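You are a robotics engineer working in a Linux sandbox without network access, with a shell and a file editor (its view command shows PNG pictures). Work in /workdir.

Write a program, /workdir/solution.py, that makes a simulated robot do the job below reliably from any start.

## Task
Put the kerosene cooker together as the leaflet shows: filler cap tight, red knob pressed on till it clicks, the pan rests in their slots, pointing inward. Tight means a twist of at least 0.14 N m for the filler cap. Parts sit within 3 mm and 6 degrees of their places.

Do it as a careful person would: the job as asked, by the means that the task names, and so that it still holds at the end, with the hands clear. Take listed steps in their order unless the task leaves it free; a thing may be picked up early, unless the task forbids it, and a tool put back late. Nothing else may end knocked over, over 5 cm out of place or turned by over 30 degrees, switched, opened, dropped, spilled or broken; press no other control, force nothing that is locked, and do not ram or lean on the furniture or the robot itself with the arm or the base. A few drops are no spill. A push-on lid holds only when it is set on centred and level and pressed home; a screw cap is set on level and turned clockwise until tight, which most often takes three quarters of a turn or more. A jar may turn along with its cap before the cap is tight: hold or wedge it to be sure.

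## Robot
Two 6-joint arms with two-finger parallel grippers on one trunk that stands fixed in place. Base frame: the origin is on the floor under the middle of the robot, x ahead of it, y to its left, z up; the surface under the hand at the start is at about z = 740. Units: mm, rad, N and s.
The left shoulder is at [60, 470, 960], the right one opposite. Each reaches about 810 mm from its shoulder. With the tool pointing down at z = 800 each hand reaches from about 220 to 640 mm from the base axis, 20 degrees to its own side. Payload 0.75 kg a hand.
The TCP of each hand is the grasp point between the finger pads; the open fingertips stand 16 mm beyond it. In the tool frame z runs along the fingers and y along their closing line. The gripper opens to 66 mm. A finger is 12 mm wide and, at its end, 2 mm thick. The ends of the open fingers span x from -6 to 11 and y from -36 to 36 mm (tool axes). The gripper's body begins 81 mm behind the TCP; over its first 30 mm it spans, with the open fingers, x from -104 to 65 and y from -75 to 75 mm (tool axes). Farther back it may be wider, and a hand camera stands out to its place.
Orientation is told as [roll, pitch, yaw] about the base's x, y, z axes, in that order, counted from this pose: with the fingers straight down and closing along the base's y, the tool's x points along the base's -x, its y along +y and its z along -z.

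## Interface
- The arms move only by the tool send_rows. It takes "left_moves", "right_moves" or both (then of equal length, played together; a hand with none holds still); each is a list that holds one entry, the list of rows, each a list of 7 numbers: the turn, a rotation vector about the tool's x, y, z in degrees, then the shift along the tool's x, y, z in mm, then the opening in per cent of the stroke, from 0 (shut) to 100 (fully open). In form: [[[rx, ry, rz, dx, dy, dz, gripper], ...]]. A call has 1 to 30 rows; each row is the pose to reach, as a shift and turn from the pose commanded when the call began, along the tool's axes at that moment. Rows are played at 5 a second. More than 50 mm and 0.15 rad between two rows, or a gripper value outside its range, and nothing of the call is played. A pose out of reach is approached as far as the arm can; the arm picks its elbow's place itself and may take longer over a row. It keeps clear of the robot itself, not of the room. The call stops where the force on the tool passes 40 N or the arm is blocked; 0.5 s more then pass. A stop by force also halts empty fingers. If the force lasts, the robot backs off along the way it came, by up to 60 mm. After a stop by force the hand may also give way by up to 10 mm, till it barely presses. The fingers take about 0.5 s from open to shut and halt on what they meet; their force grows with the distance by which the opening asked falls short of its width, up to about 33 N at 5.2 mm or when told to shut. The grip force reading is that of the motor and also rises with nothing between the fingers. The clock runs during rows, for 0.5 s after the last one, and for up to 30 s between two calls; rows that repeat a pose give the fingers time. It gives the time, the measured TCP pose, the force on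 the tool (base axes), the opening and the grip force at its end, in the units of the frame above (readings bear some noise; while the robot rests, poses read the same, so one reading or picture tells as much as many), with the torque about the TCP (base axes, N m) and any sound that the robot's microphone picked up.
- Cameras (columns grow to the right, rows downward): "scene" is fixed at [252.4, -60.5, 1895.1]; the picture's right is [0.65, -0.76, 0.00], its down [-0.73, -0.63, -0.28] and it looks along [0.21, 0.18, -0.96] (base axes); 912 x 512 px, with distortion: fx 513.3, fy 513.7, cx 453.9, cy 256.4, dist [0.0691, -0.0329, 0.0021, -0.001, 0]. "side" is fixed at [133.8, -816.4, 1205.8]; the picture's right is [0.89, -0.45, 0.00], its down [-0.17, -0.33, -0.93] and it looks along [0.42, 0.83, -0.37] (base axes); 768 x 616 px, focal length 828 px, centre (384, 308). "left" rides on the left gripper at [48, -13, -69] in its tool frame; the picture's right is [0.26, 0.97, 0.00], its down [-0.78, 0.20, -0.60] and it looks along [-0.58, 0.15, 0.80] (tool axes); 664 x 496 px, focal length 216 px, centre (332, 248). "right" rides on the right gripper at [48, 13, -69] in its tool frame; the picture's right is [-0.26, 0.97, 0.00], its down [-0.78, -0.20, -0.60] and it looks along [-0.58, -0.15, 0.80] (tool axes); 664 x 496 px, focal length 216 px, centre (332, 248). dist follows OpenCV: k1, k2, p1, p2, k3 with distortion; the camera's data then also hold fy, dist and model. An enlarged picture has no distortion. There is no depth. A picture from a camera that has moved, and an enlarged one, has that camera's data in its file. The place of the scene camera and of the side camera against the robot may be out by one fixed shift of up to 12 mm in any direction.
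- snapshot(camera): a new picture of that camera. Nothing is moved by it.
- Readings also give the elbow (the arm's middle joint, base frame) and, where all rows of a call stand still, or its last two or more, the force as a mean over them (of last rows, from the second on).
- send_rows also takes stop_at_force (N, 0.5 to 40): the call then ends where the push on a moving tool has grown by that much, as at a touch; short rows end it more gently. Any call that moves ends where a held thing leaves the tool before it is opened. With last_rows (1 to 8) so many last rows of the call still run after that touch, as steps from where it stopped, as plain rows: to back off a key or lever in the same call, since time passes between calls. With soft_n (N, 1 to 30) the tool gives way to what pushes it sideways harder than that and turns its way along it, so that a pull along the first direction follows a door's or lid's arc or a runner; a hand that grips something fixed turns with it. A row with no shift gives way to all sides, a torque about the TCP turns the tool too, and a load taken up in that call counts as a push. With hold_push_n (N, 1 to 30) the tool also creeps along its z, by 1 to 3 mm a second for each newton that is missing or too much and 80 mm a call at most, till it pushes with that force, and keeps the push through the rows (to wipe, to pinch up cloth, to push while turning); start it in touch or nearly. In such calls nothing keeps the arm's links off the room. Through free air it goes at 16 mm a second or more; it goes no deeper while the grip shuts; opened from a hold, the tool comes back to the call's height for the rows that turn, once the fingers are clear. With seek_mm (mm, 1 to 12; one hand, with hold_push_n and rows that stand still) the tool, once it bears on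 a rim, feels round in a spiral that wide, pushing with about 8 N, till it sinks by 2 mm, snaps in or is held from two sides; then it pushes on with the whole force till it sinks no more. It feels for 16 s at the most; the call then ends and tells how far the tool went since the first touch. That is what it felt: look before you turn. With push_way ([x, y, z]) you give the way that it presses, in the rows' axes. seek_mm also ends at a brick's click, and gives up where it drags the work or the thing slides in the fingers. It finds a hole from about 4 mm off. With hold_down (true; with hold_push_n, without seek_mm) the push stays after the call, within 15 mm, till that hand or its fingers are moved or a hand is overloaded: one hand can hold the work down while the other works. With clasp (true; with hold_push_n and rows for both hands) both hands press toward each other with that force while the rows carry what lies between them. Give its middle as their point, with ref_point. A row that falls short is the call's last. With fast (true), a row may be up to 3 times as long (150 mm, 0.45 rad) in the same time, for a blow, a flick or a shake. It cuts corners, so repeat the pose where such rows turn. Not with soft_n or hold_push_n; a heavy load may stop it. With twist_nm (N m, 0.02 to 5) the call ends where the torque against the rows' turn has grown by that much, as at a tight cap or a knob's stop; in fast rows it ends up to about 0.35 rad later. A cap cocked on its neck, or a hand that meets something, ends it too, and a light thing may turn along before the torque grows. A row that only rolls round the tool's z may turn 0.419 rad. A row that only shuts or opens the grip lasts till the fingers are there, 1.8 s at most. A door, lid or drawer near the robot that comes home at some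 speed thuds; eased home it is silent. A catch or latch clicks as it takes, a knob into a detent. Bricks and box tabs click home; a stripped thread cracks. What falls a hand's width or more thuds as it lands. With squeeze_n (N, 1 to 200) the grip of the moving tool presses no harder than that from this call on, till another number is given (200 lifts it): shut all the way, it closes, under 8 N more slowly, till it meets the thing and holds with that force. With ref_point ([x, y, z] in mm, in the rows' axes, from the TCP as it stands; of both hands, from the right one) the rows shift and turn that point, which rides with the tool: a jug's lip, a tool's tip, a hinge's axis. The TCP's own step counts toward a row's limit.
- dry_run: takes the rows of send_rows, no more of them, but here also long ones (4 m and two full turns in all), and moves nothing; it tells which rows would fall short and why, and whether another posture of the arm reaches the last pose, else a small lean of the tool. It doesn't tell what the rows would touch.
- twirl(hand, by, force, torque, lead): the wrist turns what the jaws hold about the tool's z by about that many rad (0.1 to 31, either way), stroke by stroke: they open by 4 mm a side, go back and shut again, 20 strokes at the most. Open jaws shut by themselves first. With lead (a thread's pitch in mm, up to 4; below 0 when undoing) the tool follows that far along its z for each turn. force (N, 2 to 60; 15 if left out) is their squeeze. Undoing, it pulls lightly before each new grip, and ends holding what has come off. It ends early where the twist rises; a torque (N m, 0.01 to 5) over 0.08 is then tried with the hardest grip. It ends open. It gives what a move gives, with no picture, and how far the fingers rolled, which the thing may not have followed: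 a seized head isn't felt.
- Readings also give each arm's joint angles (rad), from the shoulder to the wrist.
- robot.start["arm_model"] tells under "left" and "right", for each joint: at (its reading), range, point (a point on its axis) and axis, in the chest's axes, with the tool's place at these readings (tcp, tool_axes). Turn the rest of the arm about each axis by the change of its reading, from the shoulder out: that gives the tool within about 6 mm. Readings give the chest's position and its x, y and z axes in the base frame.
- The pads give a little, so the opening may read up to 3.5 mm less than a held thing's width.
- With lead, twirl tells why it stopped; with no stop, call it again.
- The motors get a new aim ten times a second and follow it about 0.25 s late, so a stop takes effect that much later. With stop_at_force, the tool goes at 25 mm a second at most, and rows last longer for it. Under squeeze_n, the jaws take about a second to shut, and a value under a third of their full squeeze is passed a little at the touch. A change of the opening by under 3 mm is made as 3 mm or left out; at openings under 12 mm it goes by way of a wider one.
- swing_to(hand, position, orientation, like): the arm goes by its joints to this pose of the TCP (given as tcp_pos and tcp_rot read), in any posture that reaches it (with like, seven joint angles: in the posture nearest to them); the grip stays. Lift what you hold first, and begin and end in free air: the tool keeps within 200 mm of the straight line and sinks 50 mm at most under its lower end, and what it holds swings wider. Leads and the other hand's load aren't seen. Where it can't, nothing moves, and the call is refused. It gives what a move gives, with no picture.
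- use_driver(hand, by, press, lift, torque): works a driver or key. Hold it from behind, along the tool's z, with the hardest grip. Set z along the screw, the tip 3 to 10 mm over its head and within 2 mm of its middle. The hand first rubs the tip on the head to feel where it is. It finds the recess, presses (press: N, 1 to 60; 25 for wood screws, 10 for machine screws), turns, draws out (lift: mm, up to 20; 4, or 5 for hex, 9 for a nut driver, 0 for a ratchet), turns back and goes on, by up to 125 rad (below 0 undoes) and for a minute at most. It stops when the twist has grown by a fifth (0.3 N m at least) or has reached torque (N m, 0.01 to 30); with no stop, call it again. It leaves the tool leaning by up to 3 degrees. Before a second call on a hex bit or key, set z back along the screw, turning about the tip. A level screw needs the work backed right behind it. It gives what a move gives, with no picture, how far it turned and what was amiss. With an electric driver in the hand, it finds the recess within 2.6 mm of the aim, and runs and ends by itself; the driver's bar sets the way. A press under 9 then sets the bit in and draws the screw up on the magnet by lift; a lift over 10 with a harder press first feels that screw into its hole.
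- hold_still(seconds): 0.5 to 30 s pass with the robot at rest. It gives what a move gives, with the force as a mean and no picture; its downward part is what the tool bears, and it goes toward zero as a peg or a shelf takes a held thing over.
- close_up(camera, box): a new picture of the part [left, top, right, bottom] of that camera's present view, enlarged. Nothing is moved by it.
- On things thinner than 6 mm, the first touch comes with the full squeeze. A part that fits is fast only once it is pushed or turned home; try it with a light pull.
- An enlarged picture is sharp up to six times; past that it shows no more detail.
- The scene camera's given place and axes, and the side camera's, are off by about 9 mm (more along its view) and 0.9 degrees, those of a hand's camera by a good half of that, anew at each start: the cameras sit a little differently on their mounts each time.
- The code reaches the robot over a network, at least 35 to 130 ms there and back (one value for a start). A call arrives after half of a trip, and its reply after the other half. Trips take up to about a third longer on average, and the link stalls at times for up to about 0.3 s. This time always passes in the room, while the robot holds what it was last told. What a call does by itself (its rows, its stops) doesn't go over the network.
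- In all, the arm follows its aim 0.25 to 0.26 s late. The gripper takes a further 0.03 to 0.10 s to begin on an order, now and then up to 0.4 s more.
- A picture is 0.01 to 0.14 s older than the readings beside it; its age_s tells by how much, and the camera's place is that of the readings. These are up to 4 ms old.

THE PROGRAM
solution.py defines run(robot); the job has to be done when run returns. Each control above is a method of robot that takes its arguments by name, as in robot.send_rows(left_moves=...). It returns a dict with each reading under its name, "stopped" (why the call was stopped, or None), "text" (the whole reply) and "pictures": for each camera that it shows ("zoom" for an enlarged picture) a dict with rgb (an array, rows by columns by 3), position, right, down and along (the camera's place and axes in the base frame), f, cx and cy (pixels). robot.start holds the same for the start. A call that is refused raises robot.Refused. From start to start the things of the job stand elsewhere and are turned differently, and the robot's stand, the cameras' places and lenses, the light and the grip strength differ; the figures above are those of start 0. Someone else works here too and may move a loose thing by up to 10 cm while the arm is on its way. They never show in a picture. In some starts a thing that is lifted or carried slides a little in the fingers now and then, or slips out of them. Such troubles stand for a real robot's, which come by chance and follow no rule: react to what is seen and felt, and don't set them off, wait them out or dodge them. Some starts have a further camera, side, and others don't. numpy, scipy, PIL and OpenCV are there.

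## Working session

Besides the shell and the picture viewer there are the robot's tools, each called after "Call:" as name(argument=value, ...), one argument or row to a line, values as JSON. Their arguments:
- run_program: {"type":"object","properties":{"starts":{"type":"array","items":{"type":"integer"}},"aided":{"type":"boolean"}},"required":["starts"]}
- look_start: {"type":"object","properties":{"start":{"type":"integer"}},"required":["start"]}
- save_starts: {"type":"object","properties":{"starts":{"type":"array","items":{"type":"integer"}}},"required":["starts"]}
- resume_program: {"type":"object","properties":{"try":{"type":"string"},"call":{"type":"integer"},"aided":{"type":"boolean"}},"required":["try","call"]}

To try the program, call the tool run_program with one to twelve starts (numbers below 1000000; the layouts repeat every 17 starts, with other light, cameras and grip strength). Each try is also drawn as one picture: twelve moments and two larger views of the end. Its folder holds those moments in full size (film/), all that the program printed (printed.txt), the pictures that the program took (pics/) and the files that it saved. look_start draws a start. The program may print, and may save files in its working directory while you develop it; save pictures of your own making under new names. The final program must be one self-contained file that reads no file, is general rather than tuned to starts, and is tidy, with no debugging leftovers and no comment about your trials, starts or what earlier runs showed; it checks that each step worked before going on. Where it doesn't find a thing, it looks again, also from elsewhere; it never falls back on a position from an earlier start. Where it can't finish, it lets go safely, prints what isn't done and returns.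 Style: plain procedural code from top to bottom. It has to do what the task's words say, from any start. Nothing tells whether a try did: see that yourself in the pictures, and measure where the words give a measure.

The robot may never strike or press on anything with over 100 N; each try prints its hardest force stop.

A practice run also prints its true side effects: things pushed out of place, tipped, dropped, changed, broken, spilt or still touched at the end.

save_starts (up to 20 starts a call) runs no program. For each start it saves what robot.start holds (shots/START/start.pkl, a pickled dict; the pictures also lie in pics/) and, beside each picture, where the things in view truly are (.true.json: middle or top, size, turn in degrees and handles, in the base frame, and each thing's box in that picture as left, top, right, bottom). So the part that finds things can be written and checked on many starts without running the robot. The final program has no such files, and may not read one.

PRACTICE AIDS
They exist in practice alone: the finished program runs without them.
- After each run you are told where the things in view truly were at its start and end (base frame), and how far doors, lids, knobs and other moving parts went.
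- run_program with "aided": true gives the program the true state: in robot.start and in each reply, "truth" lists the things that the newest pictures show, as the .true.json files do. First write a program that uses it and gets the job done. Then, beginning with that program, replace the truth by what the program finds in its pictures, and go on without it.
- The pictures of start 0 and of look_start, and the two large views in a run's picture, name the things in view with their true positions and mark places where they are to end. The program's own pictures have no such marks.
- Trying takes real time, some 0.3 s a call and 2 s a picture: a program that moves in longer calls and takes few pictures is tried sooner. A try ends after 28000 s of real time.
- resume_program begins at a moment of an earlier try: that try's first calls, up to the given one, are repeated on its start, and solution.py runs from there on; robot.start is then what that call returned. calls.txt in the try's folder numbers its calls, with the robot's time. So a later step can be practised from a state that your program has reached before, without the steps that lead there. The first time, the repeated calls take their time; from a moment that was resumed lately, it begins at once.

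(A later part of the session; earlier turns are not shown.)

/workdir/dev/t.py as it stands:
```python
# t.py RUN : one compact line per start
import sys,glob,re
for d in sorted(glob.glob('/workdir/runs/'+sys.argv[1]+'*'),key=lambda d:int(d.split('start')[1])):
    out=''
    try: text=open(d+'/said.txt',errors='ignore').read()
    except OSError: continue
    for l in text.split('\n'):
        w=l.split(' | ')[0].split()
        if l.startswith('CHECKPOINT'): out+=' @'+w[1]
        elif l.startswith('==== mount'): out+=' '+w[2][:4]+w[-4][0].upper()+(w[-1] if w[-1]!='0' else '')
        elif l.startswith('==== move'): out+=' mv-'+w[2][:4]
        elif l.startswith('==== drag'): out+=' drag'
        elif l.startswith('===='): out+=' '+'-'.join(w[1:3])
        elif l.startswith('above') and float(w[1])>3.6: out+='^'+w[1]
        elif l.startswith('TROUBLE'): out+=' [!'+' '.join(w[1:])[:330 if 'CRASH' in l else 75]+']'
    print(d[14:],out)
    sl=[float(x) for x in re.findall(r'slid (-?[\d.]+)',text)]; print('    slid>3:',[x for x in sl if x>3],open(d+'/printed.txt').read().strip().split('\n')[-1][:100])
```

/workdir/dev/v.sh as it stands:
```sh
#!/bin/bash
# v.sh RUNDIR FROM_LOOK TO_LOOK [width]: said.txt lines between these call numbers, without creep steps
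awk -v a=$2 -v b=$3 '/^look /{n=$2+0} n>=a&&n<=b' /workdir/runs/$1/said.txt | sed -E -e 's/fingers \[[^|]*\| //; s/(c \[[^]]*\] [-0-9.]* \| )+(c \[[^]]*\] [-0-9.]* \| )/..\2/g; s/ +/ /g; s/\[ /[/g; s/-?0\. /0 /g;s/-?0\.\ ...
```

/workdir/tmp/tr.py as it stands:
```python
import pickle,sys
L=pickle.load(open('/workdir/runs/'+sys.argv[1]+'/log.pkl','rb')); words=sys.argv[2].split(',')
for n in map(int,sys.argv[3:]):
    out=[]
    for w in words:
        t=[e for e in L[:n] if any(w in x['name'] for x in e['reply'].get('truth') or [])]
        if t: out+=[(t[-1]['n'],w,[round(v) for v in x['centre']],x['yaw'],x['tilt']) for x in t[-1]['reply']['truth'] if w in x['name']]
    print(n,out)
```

Call:
run_program(
  starts=[56,58,60,61,62,67,68,69,70,71],
  aided=true,
)

```text
start 56: the program ran to its end; ended at 549 s after 398 calls; force stops 0; side effects: none; picture: runs/038_start56/film.png
truly, at the start (base frame, mm): kerosene cooker tank middle [546.0, 23.0, 829.0], turned -85.0 degrees; narrow flame sleeve middle [389.0, -278.0, 777.0], turned -77.0 degrees; flame spreader middle [581.0, -359.0, 752.0], turned -12.0 degrees; wide flame sleeve middle [326.0, 4.0, 775.0], turned 166.0 degrees; heat drum middle [628.0, -191.0, 780.0], turned 3.0 degrees; cooker top ring middle [508.0, 410.0, 749.0], turned -113.0 degrees; pan rest middle [588.0, 229.0, 757.0], turned 153.0 degrees; pan rest middle [318.0, 175.0, 757.0], turned 118.0 degrees; pan rest middle [344.0, 380.0, 757.0], turned -52.0 degrees; filler cap middle [370.0, -195.0, 749.0], turned -148.0 degrees; wick lever knob middle [564.0, -298.0, 751.0], turned 23.0 degrees
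truly, at the end (base frame, mm): kerosene cooker tank middle [387.0, 59.0, 829.0], turned -81.0 degrees; narrow flame sleeve middle [389.0, -278.0, 777.0], turned -77.0 degrees; flame spreader middle [581.0, -359.0, 752.0], turned -12.0 degrees; wide flame sleeve middle [489.0, 238.0, 775.0], turned -15.0 degrees; heat drum middle [385.0, 73.0, 859.0], turned -5.0 degrees; cooker top ring middle [385.0, 73.0, 914.0], turned -81.0 degrees; pan rest middle [588.0, 229.0, 757.0], turned 153.0 degrees; pan rest middle [407.0, 285.0, 757.0], turned 150.0 degrees; pan rest middle [344.0, 380.0, 757.0], turned -52.0 degrees; filler cap middle [370.0, -195.0, 749.0], turned -148.0 degrees; wick lever knob middle [564.0, -298.0, 751.0], turned 23.0 degrees
Setback with the ring: test drop.

start 58: the program ran to its end; ended at 1039 s after 690 calls; force stops 0; side effects: none; picture: runs/038_start58/film.png
truly, at the start (base frame, mm): kerosene cooker tank middle [486.0, -67.0, 829.0], turned -89.0 degrees; narrow flame sleeve middle [759.0, -264.0, 777.0], turned -142.0 degrees; flame spreader middle [648.0, -388.0, 752.0], turned 80.0 degrees; wide flame sleeve middle [420.0, -257.0, 775.0], turned -107.0 degrees; heat drum middle [497.0, -454.0, 780.0], turned -26.0 degrees; cooker top ring middle [569.0, 235.0, 749.0], turned -22.0 degrees; pan rest middle [419.0, 157.0, 757.0], turned -94.0 degrees; pan rest middle [339.0, 132.0, 757.0], turned -46.0 degrees; pan rest middle [362.0, 371.0, 757.0], turned 140.0 degrees; filler cap middle [515.0, -241.0, 749.0], turned -10.0 degrees; wick lever knob middle [295.0, -202.0, 751.0], turned -179.0 degrees
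truly, at the end (base frame, mm): kerosene cooker tank middle [341.0, 173.0, 829.0], turned -123.0 degrees; narrow flame sleeve middle [759.0, -264.0, 777.0], turned -142.0 degrees; flame spreader middle [648.0, -388.0, 752.0], turned 80.0 degrees; wide flame sleeve middle [420.0, -257.0, 775.0], turned -107.0 degrees; heat drum middle [348.0, 185.0, 859.0], turned -165.0 degrees; cooker top ring middle [590.0, 97.0, 749.0], turned -146.0 degrees; pan rest middle [487.0, 404.0, 757.0], turned 180.0 degrees; pan rest middle [486.0, 498.0, 757.0], turned 1.0 degrees; pan rest middle [362.0, 371.0, 757.0], turned 140.0 degrees; filler cap middle [515.0, -241.0, 749.0], turned -10.0 degrees; wick lever knob middle [295.0, -202.0, 751.0], turned -179.0 degrees
Setback with the ring: test drop.
Setback with the ring: the ring is not to be found.
Setback with the ring: the ring is not to be found.
Setback with the ring: the ring is not where it seemed to be.
Setback with the ring: the ring is not to be found.

start 60: the program ran to its end; ended at 495 s after 366 calls; force stops 0; side effects: none; picture: runs/038_start60/film.png
truly, at the start (base frame, mm): kerosene cooker tank middle [498.0, 18.0, 829.0], turned 180.0 degrees; narrow flame sleeve middle [451.0, -384.0, 777.0], turned 65.0 degrees; flame spreader middle [283.0, -325.0, 752.0], turned 25.0 degrees; wide flame sleeve middle [552.0, -369.0, 775.0], turned -12.0 degrees; heat drum middle [441.0, -233.0, 780.0], turned -52.0 degrees; cooker top ring middle [487.0, 333.0, 749.0], turned -120.0 degrees; pan rest middle [281.0, 302.0, 757.0], turned -23.0 degrees; pan rest middle [318.0, -92.0, 757.0], turned -82.0 degrees; pan rest middle [283.0, 183.0, 757.0], turned 155.0 degrees; filler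 cap middle [341.0, -232.0, 749.0], turned -176.0 degrees; wick lever knob middle [374.0, -365.0, 751.0], turned -138.0 degrees
truly, at the end (base frame, mm): kerosene cooker tank middle [322.0, 92.0, 829.0], turned -149.0 degrees; narrow flame sleeve middle [451.0, -384.0, 777.0], turned 65.0 degrees; flame spreader middle [283.0, -325.0, 752.0], turned 25.0 degrees; wide flame sleeve middle [552.0, -369.0, 775.0], turned -12.0 degrees; heat drum middle [335.0, 99.0, 859.0], turned 116.0 degrees; cooker top ring middle [334.0, 100.0, 914.0], turned -149.0 degrees; pan rest middle [281.0, 302.0, 757.0], turned -23.0 degrees; pan rest middle [318.0, -92.0, 757.0], turned -82.0 degrees; pan rest middle [468.0, 498.0, 757.0], turned -179.0 degrees; filler cap middle [341.0, -232.0, 749.0], turned -176.0 degrees; wick lever knob middle [374.0, -365.0, 751.0], turned -138.0 degrees
Setback with the drum: the tank is not where it was.
Setback with the drum: the drum is not where it was.
Setback with the ring: test drop.
Setback with the ring: the tank is not where it was.

start 61: the program ran to its end; ended at 506 s after 310 calls; force stops 0; side effects: none; picture: runs/038_start61/film.png
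truly, at the start (base frame, mm): kerosene cooker tank middle [549.0, -51.0, 829.0], turned 6.0 degrees; narrow flame sleeve middle [363.0, -176.0, 777.0], turned -68.0 degrees; flame spreader middle [320.0, -256.0, 752.0], turned 38.0 degrees; wide flame sleeve middle [671.0, -297.0, 775.0], turned 20.0 degrees; heat drum middle [548.0, -284.0, 780.0], turned 59.0 degrees; cooker top ring middle [586.0, 287.0, 749.0], turned -86.0 degrees; pan rest middle [386.0, 299.0, 757.0], turned -55.0 degrees; pan rest middle [306.0, 179.0, 757.0], turned -129.0 degrees; pan rest middle [364.0, 369.0, 757.0], turned 155.0 degrees; filler cap middle [448.0, -298.0, 749.0], turned 8.0 degrees; wick lever knob middle [346.0, -394.0, 751.0], turned 7.0 degrees
truly, at the end (base frame, mm): kerosene cooker tank middle [382.0, 7.0, 829.0], turned -89.0 degrees; narrow flame sleeve middle [363.0, -176.0, 777.0], turned -68.0 degrees; flame spreader middle [320.0, -256.0, 752.0], turned 38.0 degrees; wide flame sleeve middle [671.0, -297.0, 775.0], turned 20.0 degrees; heat drum middle [381.0, 21.0, 859.0], turned -59.0 degrees; cooker top ring middle [382.0, 23.0, 914.0], turned 32.0 degrees; pan rest middle [386.0, 299.0, 757.0], turned -55.0 degrees; pan rest middle [306.0, 179.0, 757.0], turned -129.0 degrees; pan rest middle [364.0, 369.0, 757.0], turned 155.0 degrees; filler cap middle [448.0, -298.0, 749.0], turned 8.0 degrees; wick lever knob middle [346.0, -394.0, 751.0], turned 7.0 degrees
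Setback with the ring: test drop.
Setback with the ring: the right arm stopped: stopped in row 6 (right hand): the held thing left the tool; the commanded pose is now the measured one.

start 62: the program ran to its end; ended at 276 s after 196 calls; force stops 0; side effects: none; picture: runs/038_start62/film.png
truly, at the start (base frame, mm): kerosene cooker tank middle [437.0, -16.0, 829.0], turned -90.0 degrees; narrow flame sleeve middle [555.0, -491.0, 777.0], turned -27.0 degrees; flame spreader middle [361.0, -246.0, 752.0], turned 126.0 degrees; wide flame sleeve middle [452.0, -308.0, 775.0], turned -176.0 degrees; heat drum middle [669.0, -270.0, 780.0], turned 174.0 degrees; cooker top ring middle [565.0, 311.0, 749.0], turned 70.0 degrees; pan rest middle [404.0, 273.0, 757.0], turned -57.0 degrees; pan rest middle [617.0, -16.0, 757.0], turned 50.0 degrees; pan rest middle [319.0, 250.0, 757.0], turned 15.0 degrees; filler cap middle [579.0, -338.0, 749.0], turned -170.0 degrees; wick lever knob middle [522.0, -274.0, 751.0], turned -99.0 degrees
truly, at the end (base frame, mm): kerosene cooker tank middle [378.0, 56.0, 829.0], turned -80.0 degrees; narrow flame sleeve middle [555.0, -491.0, 777.0], turned -27.0 degrees; flame spreader middle [361.0, -246.0, 752.0], turned 126.0 degrees; wide flame sleeve middle [452.0, -308.0, 775.0], turned -176.0 degrees; heat drum middle [377.0, 70.0, 859.0], turned -145.0 degrees; cooker top ring middle [376.0, 70.0, 914.0], turned 40.0 degrees; pan rest middle [383.0, 274.0, 745.0], turned -86.0 degrees; pan rest middle [617.0, -16.0, 757.0], turned 50.0 degrees; pan rest middle [319.0, 250.0, 757.0], turned 15.0 degrees; filler cap middle [579.0, -338.0, 749.0], turned -170.0 degrees; wick lever knob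 middle [522.0, -274.0, 751.0], turned -99.0 degrees
Setback with the ring: test drop.

start 67: the program ran to its end; ended at 1734 s after 1427 calls; force stops 0; side effects: stove drum is still touched; picture: runs/038_start67/film.png
truly, at the start (base frame, mm): kerosene cooker tank middle [579.0, -34.0, 829.0], turned 7.0 degrees; narrow flame sleeve middle [622.0, -263.0, 777.0], turned -111.0 degrees; flame spreader middle [504.0, -255.0, 752.0], turned -142.0 degrees; wide flame sleeve middle [403.0, -254.0, 775.0], turned -74.0 degrees; heat drum middle [585.0, -467.0, 780.0], turned 106.0 degrees; cooker top ring middle [541.0, 220.0, 749.0], turned -89.0 degrees; pan rest middle [372.0, 81.0, 757.0], turned 40.0 degrees; pan rest middle [539.0, 386.0, 757.0], turned 178.0 degrees; pan rest middle [394.0, 175.0, 757.0], turned 9.0 degrees; filler cap middle [383.0, -76.0, 749.0], turned 54.0 degrees; wick lever knob middle [379.0, -403.0, 751.0], turned -107.0 degrees
truly, at the end (base frame, mm): kerosene cooker tank middle [424.0, 15.0, 829.0], turned -150.0 degrees; narrow flame sleeve middle [622.0, -263.0, 777.0], turned -111.0 degrees; flame spreader middle [504.0, -255.0, 752.0], turned -142.0 degrees; wide flame sleeve middle [475.0, -529.0, 775.0], turned -103.0 degrees; heat drum middle [433.0, 20.0, 876.0], turned -11.0 degrees; cooker top ring middle [501.0, 130.0, 794.0], turned -73.0 degrees; pan rest middle [471.0, 477.0, 745.0], turned -30.0 degrees; pan rest middle [539.0, 386.0, 757.0], turned 178.0 degrees; pan rest middle [352.0, 190.0, 757.0], turned -31.0 degrees; filler cap middle [475.0, -385.0, 749.0], turned 25.0 degrees; wick lever knob middle [379.0, -403.0, 751.0], turned -107.0 degrees
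Setback with the ring: the left arm stopped: stopped in row 5 (left hand): the held thing left the tool; the commanded pose is now the measured one.
Setback with the ring: test drop.
Setback with the drum: the left hand does not come to its place.
Setback with the drum: the drum does not go down.
Setback with the drum: the drum does not go down.

start 68: the program ran to its end; ended at 564 s after 393 calls; force stops 0; side effects: none; picture: runs/038_start68/film.png
truly, at the start (base frame, mm): kerosene cooker tank middle [543.0, 134.0, 829.0], turned -13.0 degrees; narrow flame sleeve middle [411.0, -340.0, 777.0], turned -26.0 degrees; flame spreader middle [727.0, -225.0, 752.0], turned -47.0 degrees; wide flame sleeve middle [490.0, -57.0, 775.0], turned -86.0 degrees; heat drum middle [643.0, -96.0, 780.0], turned -105.0 degrees; cooker top ring middle [567.0, 431.0, 749.0], turned 104.0 degrees; pan rest middle [377.0, 454.0, 757.0], turned 131.0 degrees; pan rest middle [330.0, 83.0, 757.0], turned -164.0 degrees; pan rest middle [308.0, 182.0, 757.0], turned -25.0 degrees; filler cap middle [596.0, -240.0, 749.0], turned -21.0 degrees; wick lever knob middle [386.0, -156.0, 751.0], turned -19.0 degrees
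truly, at the end (base frame, mm): kerosene cooker tank middle [402.0, 132.0, 829.0], turned 6.0 degrees; narrow flame sleeve middle [411.0, -340.0, 777.0], turned -26.0 degrees; flame spreader middle [727.0, -225.0, 752.0], turned -47.0 degrees; wide flame sleeve middle [490.0, -57.0, 775.0], turned -86.0 degrees; heat drum middle [388.0, 130.0, 859.0], turned 70.0 degrees; cooker top ring middle [388.0, 131.0, 914.0], turned 126.0 degrees; pan rest middle [377.0, 454.0, 757.0], turned 131.0 degrees; pan rest middle [573.0, 476.0, 757.0], turned 91.0 degrees; pan rest middle [454.0, 475.0, 757.0], turned 179.0 degrees; filler cap middle [596.0, -240.0, 749.0], turned -21.0 degrees; wick lever knob middle [386.0, -156.0, 751.0], turned -19.0 degrees
Setback with the ring: test drop.
Setback with the ring: the ring is not where it seemed to be.

start 69: the program ran to its end; ended at 307 s after 205 calls; force stops 0; side effects: none; picture: runs/038_start69/film.png
truly, at the start (base frame, mm): kerosene cooker tank middle [419.0, -10.0, 829.0], turned 180.0 degrees; narrow flame sleeve middle [428.0, -298.0, 777.0], turned 51.0 degrees; flame spreader middle [534.0, -333.0, 752.0], turned -63.0 degrees; wide flame sleeve middle [645.0, -157.0, 775.0], turned 174.0 degrees; heat drum middle [689.0, -344.0, 780.0], turned 98.0 degrees; cooker top ring middle [537.0, 225.0, 749.0], turned -89.0 degrees; pan rest middle [349.0, 207.0, 757.0], turned -50.0 degrees; pan rest middle [433.0, 407.0, 757.0], turned -140.0 degrees; pan rest middle [399.0, 295.0, 757.0], turned 121.0 degrees; filler cap middle [489.0, -214.0, 749.0], turned 28.0 degrees; wick lever knob middle [350.0, -221.0, 751.0], turned -79.0 degrees
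truly, at the end (base frame, mm): kerosene cooker tank middle [370.0, 38.0, 829.0], turned 172.0 degrees; narrow flame sleeve middle [428.0, -298.0, 777.0], turned 51.0 degrees; flame spreader middle [534.0, -333.0, 752.0], turned -63.0 degrees; wide flame sleeve middle [645.0, -157.0, 775.0], turned 174.0 degrees; heat drum middle [384.0, 35.0, 859.0], turned 136.0 degrees; cooker top ring middle [386.0, 35.0, 914.0], turned 172.0 degrees; pan rest middle [349.0, 207.0, 757.0], turned -50.0 degrees; pan rest middle [433.0, 407.0, 757.0], turned -140.0 degrees; pan rest middle [399.0, 295.0, 757.0], turned 121.0 degrees; filler cap middle [489.0, -214.0, 749.0], turned 28.0 degrees; wick lever knob middle [350.0, -221.0, 751.0], turned -79.0 degrees
Setback with the ring: test drop.

start 70: the program ran to its end; ended at 703 s after 773 calls; force stops 0; side effects: none; picture: runs/038_start70/film.png
truly, at the start (base frame, mm): kerosene cooker tank middle [589.0, -80.0, 829.0], turned -99.0 degrees; narrow flame sleeve middle [358.0, -175.0, 777.0], turned -80.0 degrees; flame spreader middle [534.0, -314.0, 752.0], turned -152.0 degrees; wide flame sleeve middle [589.0, -397.0, 775.0], turned -160.0 degrees; heat drum middle [658.0, -515.0, 780.0], turned -156.0 degrees; cooker top ring middle [588.0, 298.0, 749.0], turned 88.0 degrees; pan rest middle [456.0, 108.0, 757.0], turned 138.0 degrees; pan rest middle [376.0, 206.0, 757.0], turned 101.0 degrees; pan rest middle [435.0, 282.0, 757.0], turned 99.0 degrees; filler cap middle [360.0, -277.0, 749.0], turned 148.0 degrees; wick lever knob middle [645.0, -298.0, 751.0], turned 44.0 degrees
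truly, at the end (base frame, mm): kerosene cooker tank middle [407.0, 91.0, 829.0], turned 139.0 degrees; narrow flame sleeve middle [503.0, -530.0, 777.0], turned -34.0 degrees; flame spreader middle [534.0, -314.0, 752.0], turned -152.0 degrees; wide flame sleeve middle [589.0, -397.0, 775.0], turned -160.0 degrees; heat drum middle [417.0, 80.0, 859.0], turned 117.0 degrees; cooker top ring middle [458.0, 99.0, 920.0], turned 131.0 degrees; pan rest middle [490.0, 472.0, 757.0], turned -179.0 degrees; pan rest middle [450.0, 379.0, 757.0], turned 1.0 degrees; pan rest middle [435.0, 282.0, 757.0], turned 99.0 degrees; filler cap middle [360.0, -277.0, 749.0], turned 148.0 degrees; wick lever knob middle [645.0, -298.0, 751.0], turned 44.0 degrees
Setback with the ring: test drop.
Setback with the ring: the tank is not to be found.
Setback with the ring: the tank is not to be found.
Setback with the ring: the tank is not to be found.
Setback with the ring: the tank is not to be found.

start 71: the program ran to its end; ended at 1022 s after 633 calls; force stops 0; side effects: none; picture: runs/038_start71/film.png
truly, at the start (base frame, mm): kerosene cooker tank middle [485.0, -58.0, 829.0], turned -79.0 degrees; narrow flame sleeve middle [354.0, -252.0, 777.0], turned -172.0 degrees; flame spreader middle [371.0, -374.0, 752.0], turned 170.0 degrees; wide flame sleeve middle [475.0, -436.0, 775.0], turned 162.0 degrees; heat drum middle [495.0, -310.0, 780.0], turned 77.0 degrees; cooker top ring middle [595.0, 270.0, 749.0], turned -91.0 degrees; pan rest middle [298.0, 170.0, 757.0], turned -120.0 degrees; pan rest middle [397.0, 246.0, 757.0], turned -91.0 degrees; pan rest middle [469.0, 213.0, 757.0], turned -91.0 degrees; filler cap middle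 [666.0, -364.0, 749.0], turned -85.0 degrees; wick lever knob middle [657.0, -172.0, 751.0], turned 86.0 degrees
truly, at the end (base frame, mm): kerosene cooker tank middle [385.0, 16.0, 829.0], turned -86.0 degrees; narrow flame sleeve middle [354.0, -252.0, 777.0], turned -172.0 degrees; flame spreader middle [371.0, -374.0, 752.0], turned 170.0 degrees; wide flame sleeve middle [475.0, -436.0, 775.0], turned 162.0 degrees; heat drum middle [385.0, 31.0, 859.0], turned -40.0 degrees; cooker top ring middle [838.0, 18.0, 751.0], turned -23.0 degrees; pan rest middle [475.0, 388.0, 757.0], turned 150.0 degrees; pan rest middle [397.0, 246.0, 757.0], turned -91.0 degrees; pan rest middle [465.0, 217.0, 757.0], turned -93.0 degrees; filler cap middle [666.0, -364.0, 749.0], turned -85.0 degrees; wick lever knob middle [657.0, -172.0, 751.0], turned 86.0 degrees
Setback with the ring: test drop.
Setback with the ring: the ring is not to be found.
Setback with the ring: the ring is not where it seemed to be.
Setback with the ring: the ring is not to be found.
Setback with the ring: the ring is not to be found.
```

```bash
cd /workdir; python3 dev/t.py 038; grep -h "DROPPED\|fallen ring" runs/038_start*/said.txt | cut -c1-260 | head -40
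```

```text
038_start56  @0 @32 drag @55 drag @74 drumR24 @115 mv-wide mv-rest drag @213 ringL [!233 test drop] @233 @344 ringL
    slid>3: [] Setback with the ring: test drop.
038_start58  @0 @32 drumR16 @84 mv-rest mv-rest drag @187 ringL [!208 test drop] @208 [!325 the ring is not to be found] @325 [!441 the ring is not to be found] @441 @531 @531 drag @566 [!574 the ring is not where it seemed to be] @574 [!690 the ring is not to be found]
    slid>3: [] Setback with the ring: the ring is not to be found.
038_start60  @0 @33 drag [!39 the tank is not where it was] @39 @50 mv-drum @82 drumL [!88 the drum is not where it was] @88 @100 drumL @154 mv-rest drag @243 ringL [!272 test drop] @272 @288 @288 @288 drag @306 @306 ringL16 [!364 the tank is not where it was]
    slid>3: [] Setback with the ring: the tank is not where it was.
038_start61  @0 @29 drag @57 drumR @98 drag @128 drag @161 ringL [!181 test drop] @181 @197 ringR24 [!219 the right arm stopped: stopped in row 6 (right hand): the held thing le] @219 @236 ringR24
    slid>3: [] Setback with the ring: the right arm stopped: stopped in row 6 (right hand): the held thing left the
038_start62  @0 @28 drumR24 @74 drag @103 ringL [!124 test drop] @124 @139 ringL
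    slid>3: [] Setback with the ring: test drop.
038_start67  @0 @44 mv-cap drag @100 drumR @149 mv-wide drag @204 mv-rest [!225 the left arm stopped: stopped in row 5 (left hand): the held thing left] @225 @241 mv-rest drag @301 @309 @309 drag @328 drag @363 drag @383 drag @428 drag @446 drag @471 drag @499 mv-rest drag @559 drag @583 drag @608 drag @639 drag @658 drag @686 drag @705 drag @737 drag @760 drag @784 drag @803 drag @826 drag @846 drag @874 ringL [!899 test drop] @899 @916 drumL24 [!967 the left hand does not come to its place] @967 mv-drum @998 drumL16^20.7^7.6^10.4^8.0^17.8 [!1210 the drum does not go down] @1210 mv-drum @1245 drumL16^20.0^5.9^8.5^16.2^18.7 [!1427 the drum does not go down]
    slid>3: [] Setback with the drum: the drum does not go down.
038_start68  @0 @34 mv-drum @69 drumL16 @116 drag @149 ringL [!169 test drop] @169 @183 @183 drag @211 @211 mv-rest mv-rest drag @316 [!322 the ring is not where it seemed to be] @322 @335 ringL
    slid>3: [] Setback with the ring: the ring is not where it seemed to be.
038_start69  @0 @34 drumR24 @76 drag @103 ringL [!123 test drop] @123 @138 ringL8
    slid>3: [] Setback with the ring: test drop.
038_start70  @0 @36 drag @64 drumR16 @107 mv-narr drag @173 mv-rest drag @247 mv-rest drag @308 ringL [!332 test drop] @332 [!444 the tank is not to be found] @444 [!554 the tank is not to be found] @554 [!664 the tank is not to be found] @664 [!773 the tank is not to be found]
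    slid>3: [] Setback with the ring: the tank is not to be found.
038_start71  @0 @28 drumR24 @72 mv-rest drag @139 ringL [!160 test drop] @160 [!279 the ring is not to be found] @279 @370 drag @392 [!398 the ring is not where it seemed to be] @398 [!515 the ring is not to be found] @515 [!633 the ring is not to be found]
    slid>3: [] Setback with the ring: the ring is not to be found.
DROPPED ring to go 144 z 234 | [([459.0, 194.0, 827.0], 'r142', 6)] | 
tank 0.45 | fallen ring 0.58 [449. 202. 817.] 5 | fallen ring 0.60 [449. 202. 816.] 5 | 
DROPPED ring to go 122 z 235 | [([590.0, 97.0, 749.0], 'r212', 180)] | 
tank 0.53 | fallen ring 0.18 [584.  82. 748.] 12 | fallen ring 0.18 [584.  82. 749.] 12 | 
look 222 | tank 10 0.63 1429 [ 0.4  0.2 -0.1 -0.4 -0.2 -2.9] | fallen ring 0.00 [ 333. -454.  780.] 14 | fallen ring 0.00 [ 333. -454.  780.] 14 | 
look 232 | tank 10 0.84 1155 [ 0.  -0.1  0.  -0.  -0.6 -0.8] | fallen ring 0.00 [ 321. -458.  780.] 14 | fallen ring 0.00 [ 321. -458.  780.] 14 | 
look 244 | tank 10 0.70 3310 [ 0.   0.1 -0.   0.1 -0.4 -0.9] | fallen ring 0.00 [ 360. -236.  891.] 14 | fallen ring 0.01 [ 360. -236.  890.] 14 | 
look 255 | tank 10 0.78 2377 [-0.   0.1  0.  -0.4 -0.5 -0.9] | fallen ring 0.00 [ 585. -484.  780.] 14 | fallen ring 0.00 [ 585. -484.  780.] 14 | 
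look 270 | tank 10 0.62 1434 [-0.6  0.3 -0.1 -0.5 -1.8  0.1] | fallen ring 0.15 [373. -36. 781.] 48 | fallen ring 0.15 [373. -36. 781.] 48 | 
look 282 | tank 10 0.63 1725 [ 0.   0.1  0.1 -0.1  0.1  0.8] | fallen ring 0.25 [ 434. -107.  875.] 1 | fallen ring 0.29 [ 434. -108.  872.] 3 | 
look 295 | tank 10 0.66 3114 [-0.1 -0.3 -0.3 -2.3 -1.   0.5] | fallen ring 0.07 [347. 229. 743.] 9 | fallen ring 0.10 [347. 229. 744.] 9 | 
look 307 | tank 10 0.76 2006 [-0.2  0.  -0.1 -0.9 -1.9 -0.4] | fallen ring 0.19 [ 614. -166.  813.] 40 | fallen ring 0.00 [ 615. -168.  816.] 40 | 
tank 0.52 | fallen ring 0.18 [584.  83. 750.] 11 | fallen ring 0.19 [585.  82. 748.] 13 | 
look 338 | tank 10 0.62 1451 [ 0.1  0.  -0.  -0.1 -0.6 -1. ] | fallen ring 0.00 [ 333. -455.  780.] 14 | fallen ring 0.00 [ 333. -455.  780.] 14 | 
look 348 | tank 10 0.82 1158 [ 0.  -0.1  0.   0.  -0.2 -0.5] | fallen ring 0.00 [ 321. -459.  780.] 14 | fallen ring 0.00 [ 321. -459.  780.] 14 | 
look 360 | tank 10 0.72 3324 [ 0.   0.1 -0.   0.1 -0.3 -0.3] | fallen ring 0.02 [ 351. -352.  829.] 60 | fallen ring 0.02 [ 351. -352.  829.] 61 | 
look 371 | tank 10 0.76 2448 [-0.   0.2  0.  -0.1 -0.1 -0.1] | fallen ring 0.00 [ 573. -484.  780.] 14 | fallen ring 0.00 [ 573. -484.  780.] 14 | 
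look 386 | tank 10 0.62 1425 [-0.3  0.2 -0.1  0.7 -1.2 -1.1] | fallen ring 0.07 [340. -25. 824.] 58 | fallen ring 0.07 [337. -24. 826.] 62 | 
look 398 | tank 10 0.67 1717 [-0.   0.2  0.   0.4  0.5  0.7] | fallen ring 0.22 [ 428. -112.  882.] 1 | fallen ring 0.25 [ 433. -110.  878.] 2 | 
look 411 | tank 10 0.65 3208 [-0.  -0.2 -0.1 -0.8 -0.3  0.4] | fallen ring 0.18 [545.  47. 816.] 76 | fallen ring 0.25 [545.  47. 816.] 76 | 
look 423 | tank 10 0.77 1988 [-0.2  0.1 -0.2 -0.6 -1.  -0.7] | fallen ring 0.09 [ 613. -162.  819.] 38 | fallen ring 0.11 [ 614. -164.  822.] 38 | 
tank 0.53 | fallen ring 0.17 [582.  84. 752.] 27 | fallen ring 0.18 [584.  83. 747.] 28 | 
look 454 | tank 10 0.63 1433 [ 0.   0.1 -0.   0.  -0.1 -0.6] | fallen ring 0.00 [ 334. -454.  780.] 14 | fallen ring 0.00 [ 334. -454.  780.] 14 | 
look 465 | tank 10 0.83 1146 [ 0.  -0.1  0.  -0.2 -0.4 -0.1] | fallen ring 0.00 [ 320. -459.  780.] 14 | fallen ring 0.00 [ 320. -459.  780.] 14 | 
look 477 | tank 10 0.71 3234 [-0.  -0.  -0.1  0.3 -0.1 -0.2] | fallen ring 0.01 [ 363. -234.  890.] 15 | fallen ring 0.01 [ 362. -234.  890.] 15 | 
look 488 | tank 10 0.75 2422 [ 0.   0.1  0.1 -0.1  0.1 -0.2] | fallen ring 0.00 [ 581. -484.  780.] 14 | fallen ring 0.00 [ 581. -484.  780.] 14 | 
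look 503 | tank 10 0.60 1419 [-0.3  0.2  0.   0.1 -0.8 -0.9] | fallen ring 0.14 [ 344. -135.  842.] 48 | fallen ring 0.14 [ 344. -135.  842.] 48 | 
look 515 | tank 10 0.64 1705 [0.  0.  0.  0.3 0.7 0.5] | fallen ring 0.26 [459. -27. 850.] 39 | fallen ring 0.33 [459. -26. 849.] 42 | 
tank 0.54 | fallen ring 0.19 [582.  83. 756.] 12 | fallen ring 0.20 [584.  82. 750.] 13 | 
look 587 | tank 10 0.73 2283 [-0.  -0.  -0.1  0.1 -1.1 -2.2] | fallen ring 0.00 [ 334. -452.  780.] 14 | fallen ring 0.00 [ 334. -452.  780.] 14 | 
look 598 | tank 10 0.75 2144 [-0.   0.1  0.1 -0.  -0.3  0.5] | fallen ring 0.00 [ 321. -459.  780.] 14 | fallen ring 0.00 [ 321. -459.  780.] 14 | 
look 610 | tank 10 0.68 2862 [-0.  -0.2  0.1  1.1  0.8  0. ] | fallen ring 0.01 [ 328. -369.  813.] 66 | fallen ring 0.01 [ 327. -369.  809.] 66 | 
look 622 | tank 10 0.75 3255 [-0.1  0.3 -0.  -1.   0.2  0.3] | fallen ring 0.02 [ 349. -128.  801.] 41 | fallen ring 0.04 [ 349. -128.  803.] 41 | 
look 637 | tank 10 0.68 887 [-0.1  0.3  0.1  0.3  0.1 -0.1] | fallen ring 0.16 [316. -85. 783.] 48 | fallen ring 0.16 [316. -85. 783.] 48 | 
look 648 | tank 10 0.71 932 [-0.3  0.  -0.   0.8 -1.4  0. ] | fallen ring 0.11 [ 623. -504.  797.] 42 | fallen ring 0.14 [ 623. -506.  799.] 42 | 
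look 661 | tank 10 0.57 2041 [-0.1 -0.2 -0.2 -0.9 -0.2  0.9] | fallen ring 0.11 [ 399. -406.  906.] 101 | fallen ring 0.11 [ 399. -406.  906.] 101 | 
look 672 | tank 10 0.74 1364 [-0.1 -0.  -0.1 -0.  -0.3 -1.1] | fallen ring 0.07 [ 599. -164.  835.] 63 | fallen ring 0.14 [ 602. -166.  843.] 64 | 
DROPPED ring to go 149 z 233 | SOUND 269 heard thud | [([428.0, 198.0, 831.0], 'r130', 73)] | 
tank 0.44 | fallen ring 0.45 [432. 181. 826.] 72 | fallen ring 0.46 [432. 181. 826.] 72 | 
DROPPED ring to go 60 z 236 | [([587.0, -16.0, 749.0], 'r209', 0)] | 
```

```bash
cd /workdir; grep -n "drag total\|==== \|CHECKPOINT\|INSPECT" runs/038_start67/said.txt | cut -c1-170 | sed -n 14,75p
```

```text
73:drag total 9.7 4643 | 
76:INSPECT rest 3 rest 0.69 [-0.   0.  29.3 -1.6 -0.8 -0.8] lean 0 [('rest', 11, 148), ('rest', 0, 147), ('rest', 1, 138), ('rest', 5, 39)] | 
77:==== move rest 3 rest left [480. 486.] 0.7 lean 0 tilt 0 | 
83:CHECKPOINT 225 | 
87:CHECKPOINT 241 | 
88:drag total 9.7 4572 | 
91:INSPECT rest 3 left-side rest 0.68 [ -0.   -0.  -58.2   1.8   0.4  -0.9] lean 0 [('left-side rest', 26, 128), ('left-side rest', 34, 119), ('left-side rest', 25, 105),
92:==== move rest 3 left-side rest left [480. 486.] 2.2 lean 0 tilt 16 | 
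100:==== drag right (26+127j) [468.8 -52.5] | 
112:CHECKPOINT 301 | 
113:drag total 6.2 2099 | 
116:INSPECT ring ring 0.67 [ 0.3  1.3 -0.1 -0.4  0.4 -0.7] lean 1 [('ring', 0, 1465)] | 
117:CHECKPOINT 309 | 
118:drag total 12.2 5190 | 
119:CHECKPOINT 309 | 
120:drag total 17.7 5062 | 
121:==== drag right (-30-27j) [451.2 -81.4] | 
128:CHECKPOINT 328 | 
129:drag total 15.4 4992 | 
130:==== drag left (42+123j) [458.1   6.6] | 
144:CHECKPOINT 363 | 
145:drag total 15.8 5041 | 
146:==== drag left (29+27j) [444.3  20. ] | 
155:CHECKPOINT 383 | 
156:drag total 16.9 4928 | 
157:==== drag right (113-64j) [501.5  -8.6] | 
177:CHECKPOINT 428 | 
178:drag total 15.5 5088 | 
179:==== drag right (-15-37j) [485.2 -58.2] | 
187:CHECKPOINT 446 | 
188:drag total 14.2 5021 | 
189:==== drag left (-45+54j) [432.4   2.5] | 
198:CHECKPOINT 471 | 
199:drag total 17.1 5111 | 
200:==== drag right (98-20j) [483.  -15.5] | 
211:CHECKPOINT 499 | 
212:drag total 16.7 5064 | 
215:INSPECT rest 2 rest 0.75 [ -0.    0.  -29.3   0.4   0.3  -0.4] lean 0 [('rest', 1, 187), ('rest', 0, 182), ('rest', 11, 181), ('rest', 2, 175)] | 
216:==== move rest 2 rest left [360. 198.] 0.9 lean 0 tilt 0 | 
224:==== drag left (-34+61j) [438.1  26.8] | 
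233:CHECKPOINT 559 | 
234:drag total 13.0 4137 | 
235:==== drag right (70+2j) [467.2  14.3] | 
244:CHECKPOINT 583 | 
245:drag total 14.2 4811 | 
246:==== drag left (-32+24j) [436.4  27.9] | 
254:CHECKPOINT 608 | 
255:drag total 15.7 5003 | 
256:==== drag right (18-36j) [452.8 -13.1] | 
268:CHECKPOINT 639 | 
269:drag total 13.9 5058 | 
270:==== drag right (-17-36j) [434.9 -44.2] | 
278:CHECKPOINT 658 | 
279:drag total 14.3 4984 | 
280:==== drag right (37-15j) [452.1 -56.3] | 
293:CHECKPOINT 686 | 
294:drag total 14.5 4908 | 
295:==== drag right (-0+40j) [437.8 -29.2] | 
303:CHECKPOINT 705 | 
304:drag total 15.2 5089 | 
305:==== drag left (54+84j) [462.9  10.4] | 
318:CHECKPOINT 737 | 
```

```bash
cd /workdir; dev/v.sh 038_start60 33 40 220; echo; dev/v.sh 038_start60 82 89 220; echo; dev/v.sh 038_start60 350 365 260; python3 tmp/tr.py 038_start60 tank,drum,ring 30 36 39 48 80 86 88 98 355 364
```

```text
look 36 | cap 10 0.79 769 [-0.4 0.2 0.3 -2.5 5.3 2.9] | tank 1 0.75 2745 [0 0.3 -0.3 -2.7 -2.2 -2.9] | 
look 39 | cap 10 0.60 726 [-0.1 0.1 0.1 -0.2 0.6 0.1] | tank 1 0.05 2469 [0.9 0 2.2 1.2 2.3 -0.2] | tank 1 0.08 2214 [1. 0 2.2 -19.6 -7.4 8.2] | 
TROUBLE 39 the tank is not where it was | 
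CHECKPOINT 39 | 
tank 0.60 | 
CHECKPOINT 50 | 
drag total 2.0 6 | 

look 82 | tank 10 0.73 1788 [0.1 0.3 -0.1 -1. 0.4 0.9] | drum 1 0.64 984 [0.3 0.2 0 2.7 -0.5 1.4] | 
CHECKPOINT 82 | 
drag total -0.5 0 | 
==== mount drum left 1.7 tilt 0 | 
look 88 | tank 10 0.63 2466 [-0.7 0.5 0.1 -0.4 -3.8 0.5] | drum 1 0.27 828 [-0.1 0 0 -3.1 1.9 0.6] | drum 1 0.27 831 [0 0 0 -3.3 2. 0.5] | 
TROUBLE 88 the drum is not where it was | 
CHECKPOINT 88 | 
tank 0.60 | 
CHECKPOINT 100 | 
drag total -0.5 0 | 

look 354 | grip 0.70 0.69 [0 0 0 0 0 0] | cap 8 0.40 537 [0 0 0.2 0.9 -0.4 -0.4] | tank 2 0.42 769 [0 0 0.1 -1.6 1. 0.6] | 
above 0.5 [] | 
look 358 | cap 8 0.44 440 [0.1 0.1 0.1 0.4 0.3 0.1] | tank 2 0.40 1115 [0 0 0 -0.3 -0.1 -0.1] | measure 0.70 3511 [0 0.3 0.4 -0.1 -0.7 -0.1] | 
SEATED ring 1.0 [0 0.3 0.4 -0.1 -0.7 -0.1] | 
look 361 | cap 8 0.51 397 [0 0 0.2 -0.1 -0.5 0 ] | tank 2 0.58 4412 [0 0 0.1 -0.1 0.2 0.6] | measure 0.74 277 [-0.4 -0.1 0 -0.5 -0.5 -1.5] | 
SEATED drum 1.5 [-0.4 -0.1 0 -0.5 -0.5 -1.5] | 
look 364 | cap 8 0.48 445 [0.1 -0.1 0 -0.2 -0.5 0 ] | tank 2 0.27 1194 [0 0 0.7 -0.1 2.7 0.3] | tank 2 0.21 1186 [0 0 -0.2 -2.9 6. -0.3] | 
TROUBLE 364 the tank is not where it was | 
30 [(30, 'tank', [498, 18, 829], 180.0, 0), (30, 'drum', [441, -233, 780], -52.0, 0), (30, 'ring', [487, 333, 749], -120.0, 0)]
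36 [(36, 'tank', [498, 19, 829], -180.0, 0), (36, 'drum', [441, -233, 780], -52.0, 0), (36, 'ring', [487, 333, 749], -120.0, 0)]
39 [(39, 'tank', [476, 106, 829], -179.0, 0), (39, 'drum', [441, -233, 780], -52.0, 0), (39, 'ring', [487, 333, 749], -120.0, 0)]
48 [(48, 'tank', [476, 106, 829], -179.0, 0), (48, 'drum', [441, -233, 780], -52.0, 0), (48, 'ring', [487, 333, 749], -120.0, 0)]
80 [(80, 'tank', [476, 106, 829], -179.0, 0), (80, 'drum', [267, 16, 780], -37.0, 0), (80, 'ring', [487, 333, 749], -120.0, 0)]
86 [(86, 'tank', [476, 106, 829], -179.0, 0), (86, 'drum', [267, 16, 780], -37.0, 0), (86, 'ring', [487, 333, 749], -120.0, 0)]
88 [(88, 'tank', [476, 106, 829], -179.0, 0), (88, 'drum', [267, 16, 780], -37.0, 0), (88, 'ring', [487, 333, 749], -120.0, 0)]
98 [(98, 'tank', [476, 106, 829], -179.0, 0), (98, 'drum', [267, 16, 780], -37.0, 0), (98, 'ring', [487, 333, 749], -120.0, 0)]
355 [(355, 'tank', [322, 92, 829], -149.0, 0), (355, 'drum', [335, 99, 859], 116.0, 0), (355, 'ring', [334, 100, 914], -149.0, 0)]
364 [(364, 'tank', [322, 92, 829], -149.0, 0), (364, 'drum', [335, 99, 859], 116.0, 0), (364, 'ring', [334, 100, 914], -149.0, 0)]
```

```bash
cd /workdir; cat dev/show.py; python3 dev/show.py 038_start60 88 364 358 354
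```

```text
# show.py run n1 n2 ... : hand pictures of these calls with the believed shapes drawn in
exec(open('/workdir/dev/lab.py').read())
d=glob.glob('/workdir/runs/'+sys.argv[1])[0]; log=loadrun(d); looks=pickle.load(open(d+'/looks.pkl','rb')); ims=[]
crop='-c' in sys.argv; raw='-r' in sys.argv
for n in [int(a) for a in sys.argv[2:] if a[0]!='-']:
    e=log[n-1]; p=loadpic(e['file']); L=looks.get(n); k=2 if crop else 1
    B=[]
    if L:
        B=[(SHAPES[a],L['view']@T) for a,T in L['things']]+[(FINGERS[s],L['mount']@shift(0,s*L['width']/2)) for s in(-1,1)]
        if L['held']: B.append((SHAPES[L['held'][0]],L['mount']@L['held'][1]))
    im=draw(p,B,k=k) if B and not raw else cv2.resize((255*(p['rgb'][:,:,::-1]/255.)**.65).astype(np.uint8),None,fx=k,fy=k,interpolation=cv2.INTER_CUBIC)
    im=im[250:746,332:996].copy() if crop else cv2.resize(im,(664,496)); cv2.putText(im,str(n),(5,20),0,.7,(0,0,255),2); ims.append(im)
c=min(len(ims),3)
while len(ims)%c: ims.append(0*ims[0])
cv2.imwrite('/workdir/tmp/m.png',np.vstack([np.hstack(ims[i:i+c]) for i in range(0,len(ims),c)]))
```

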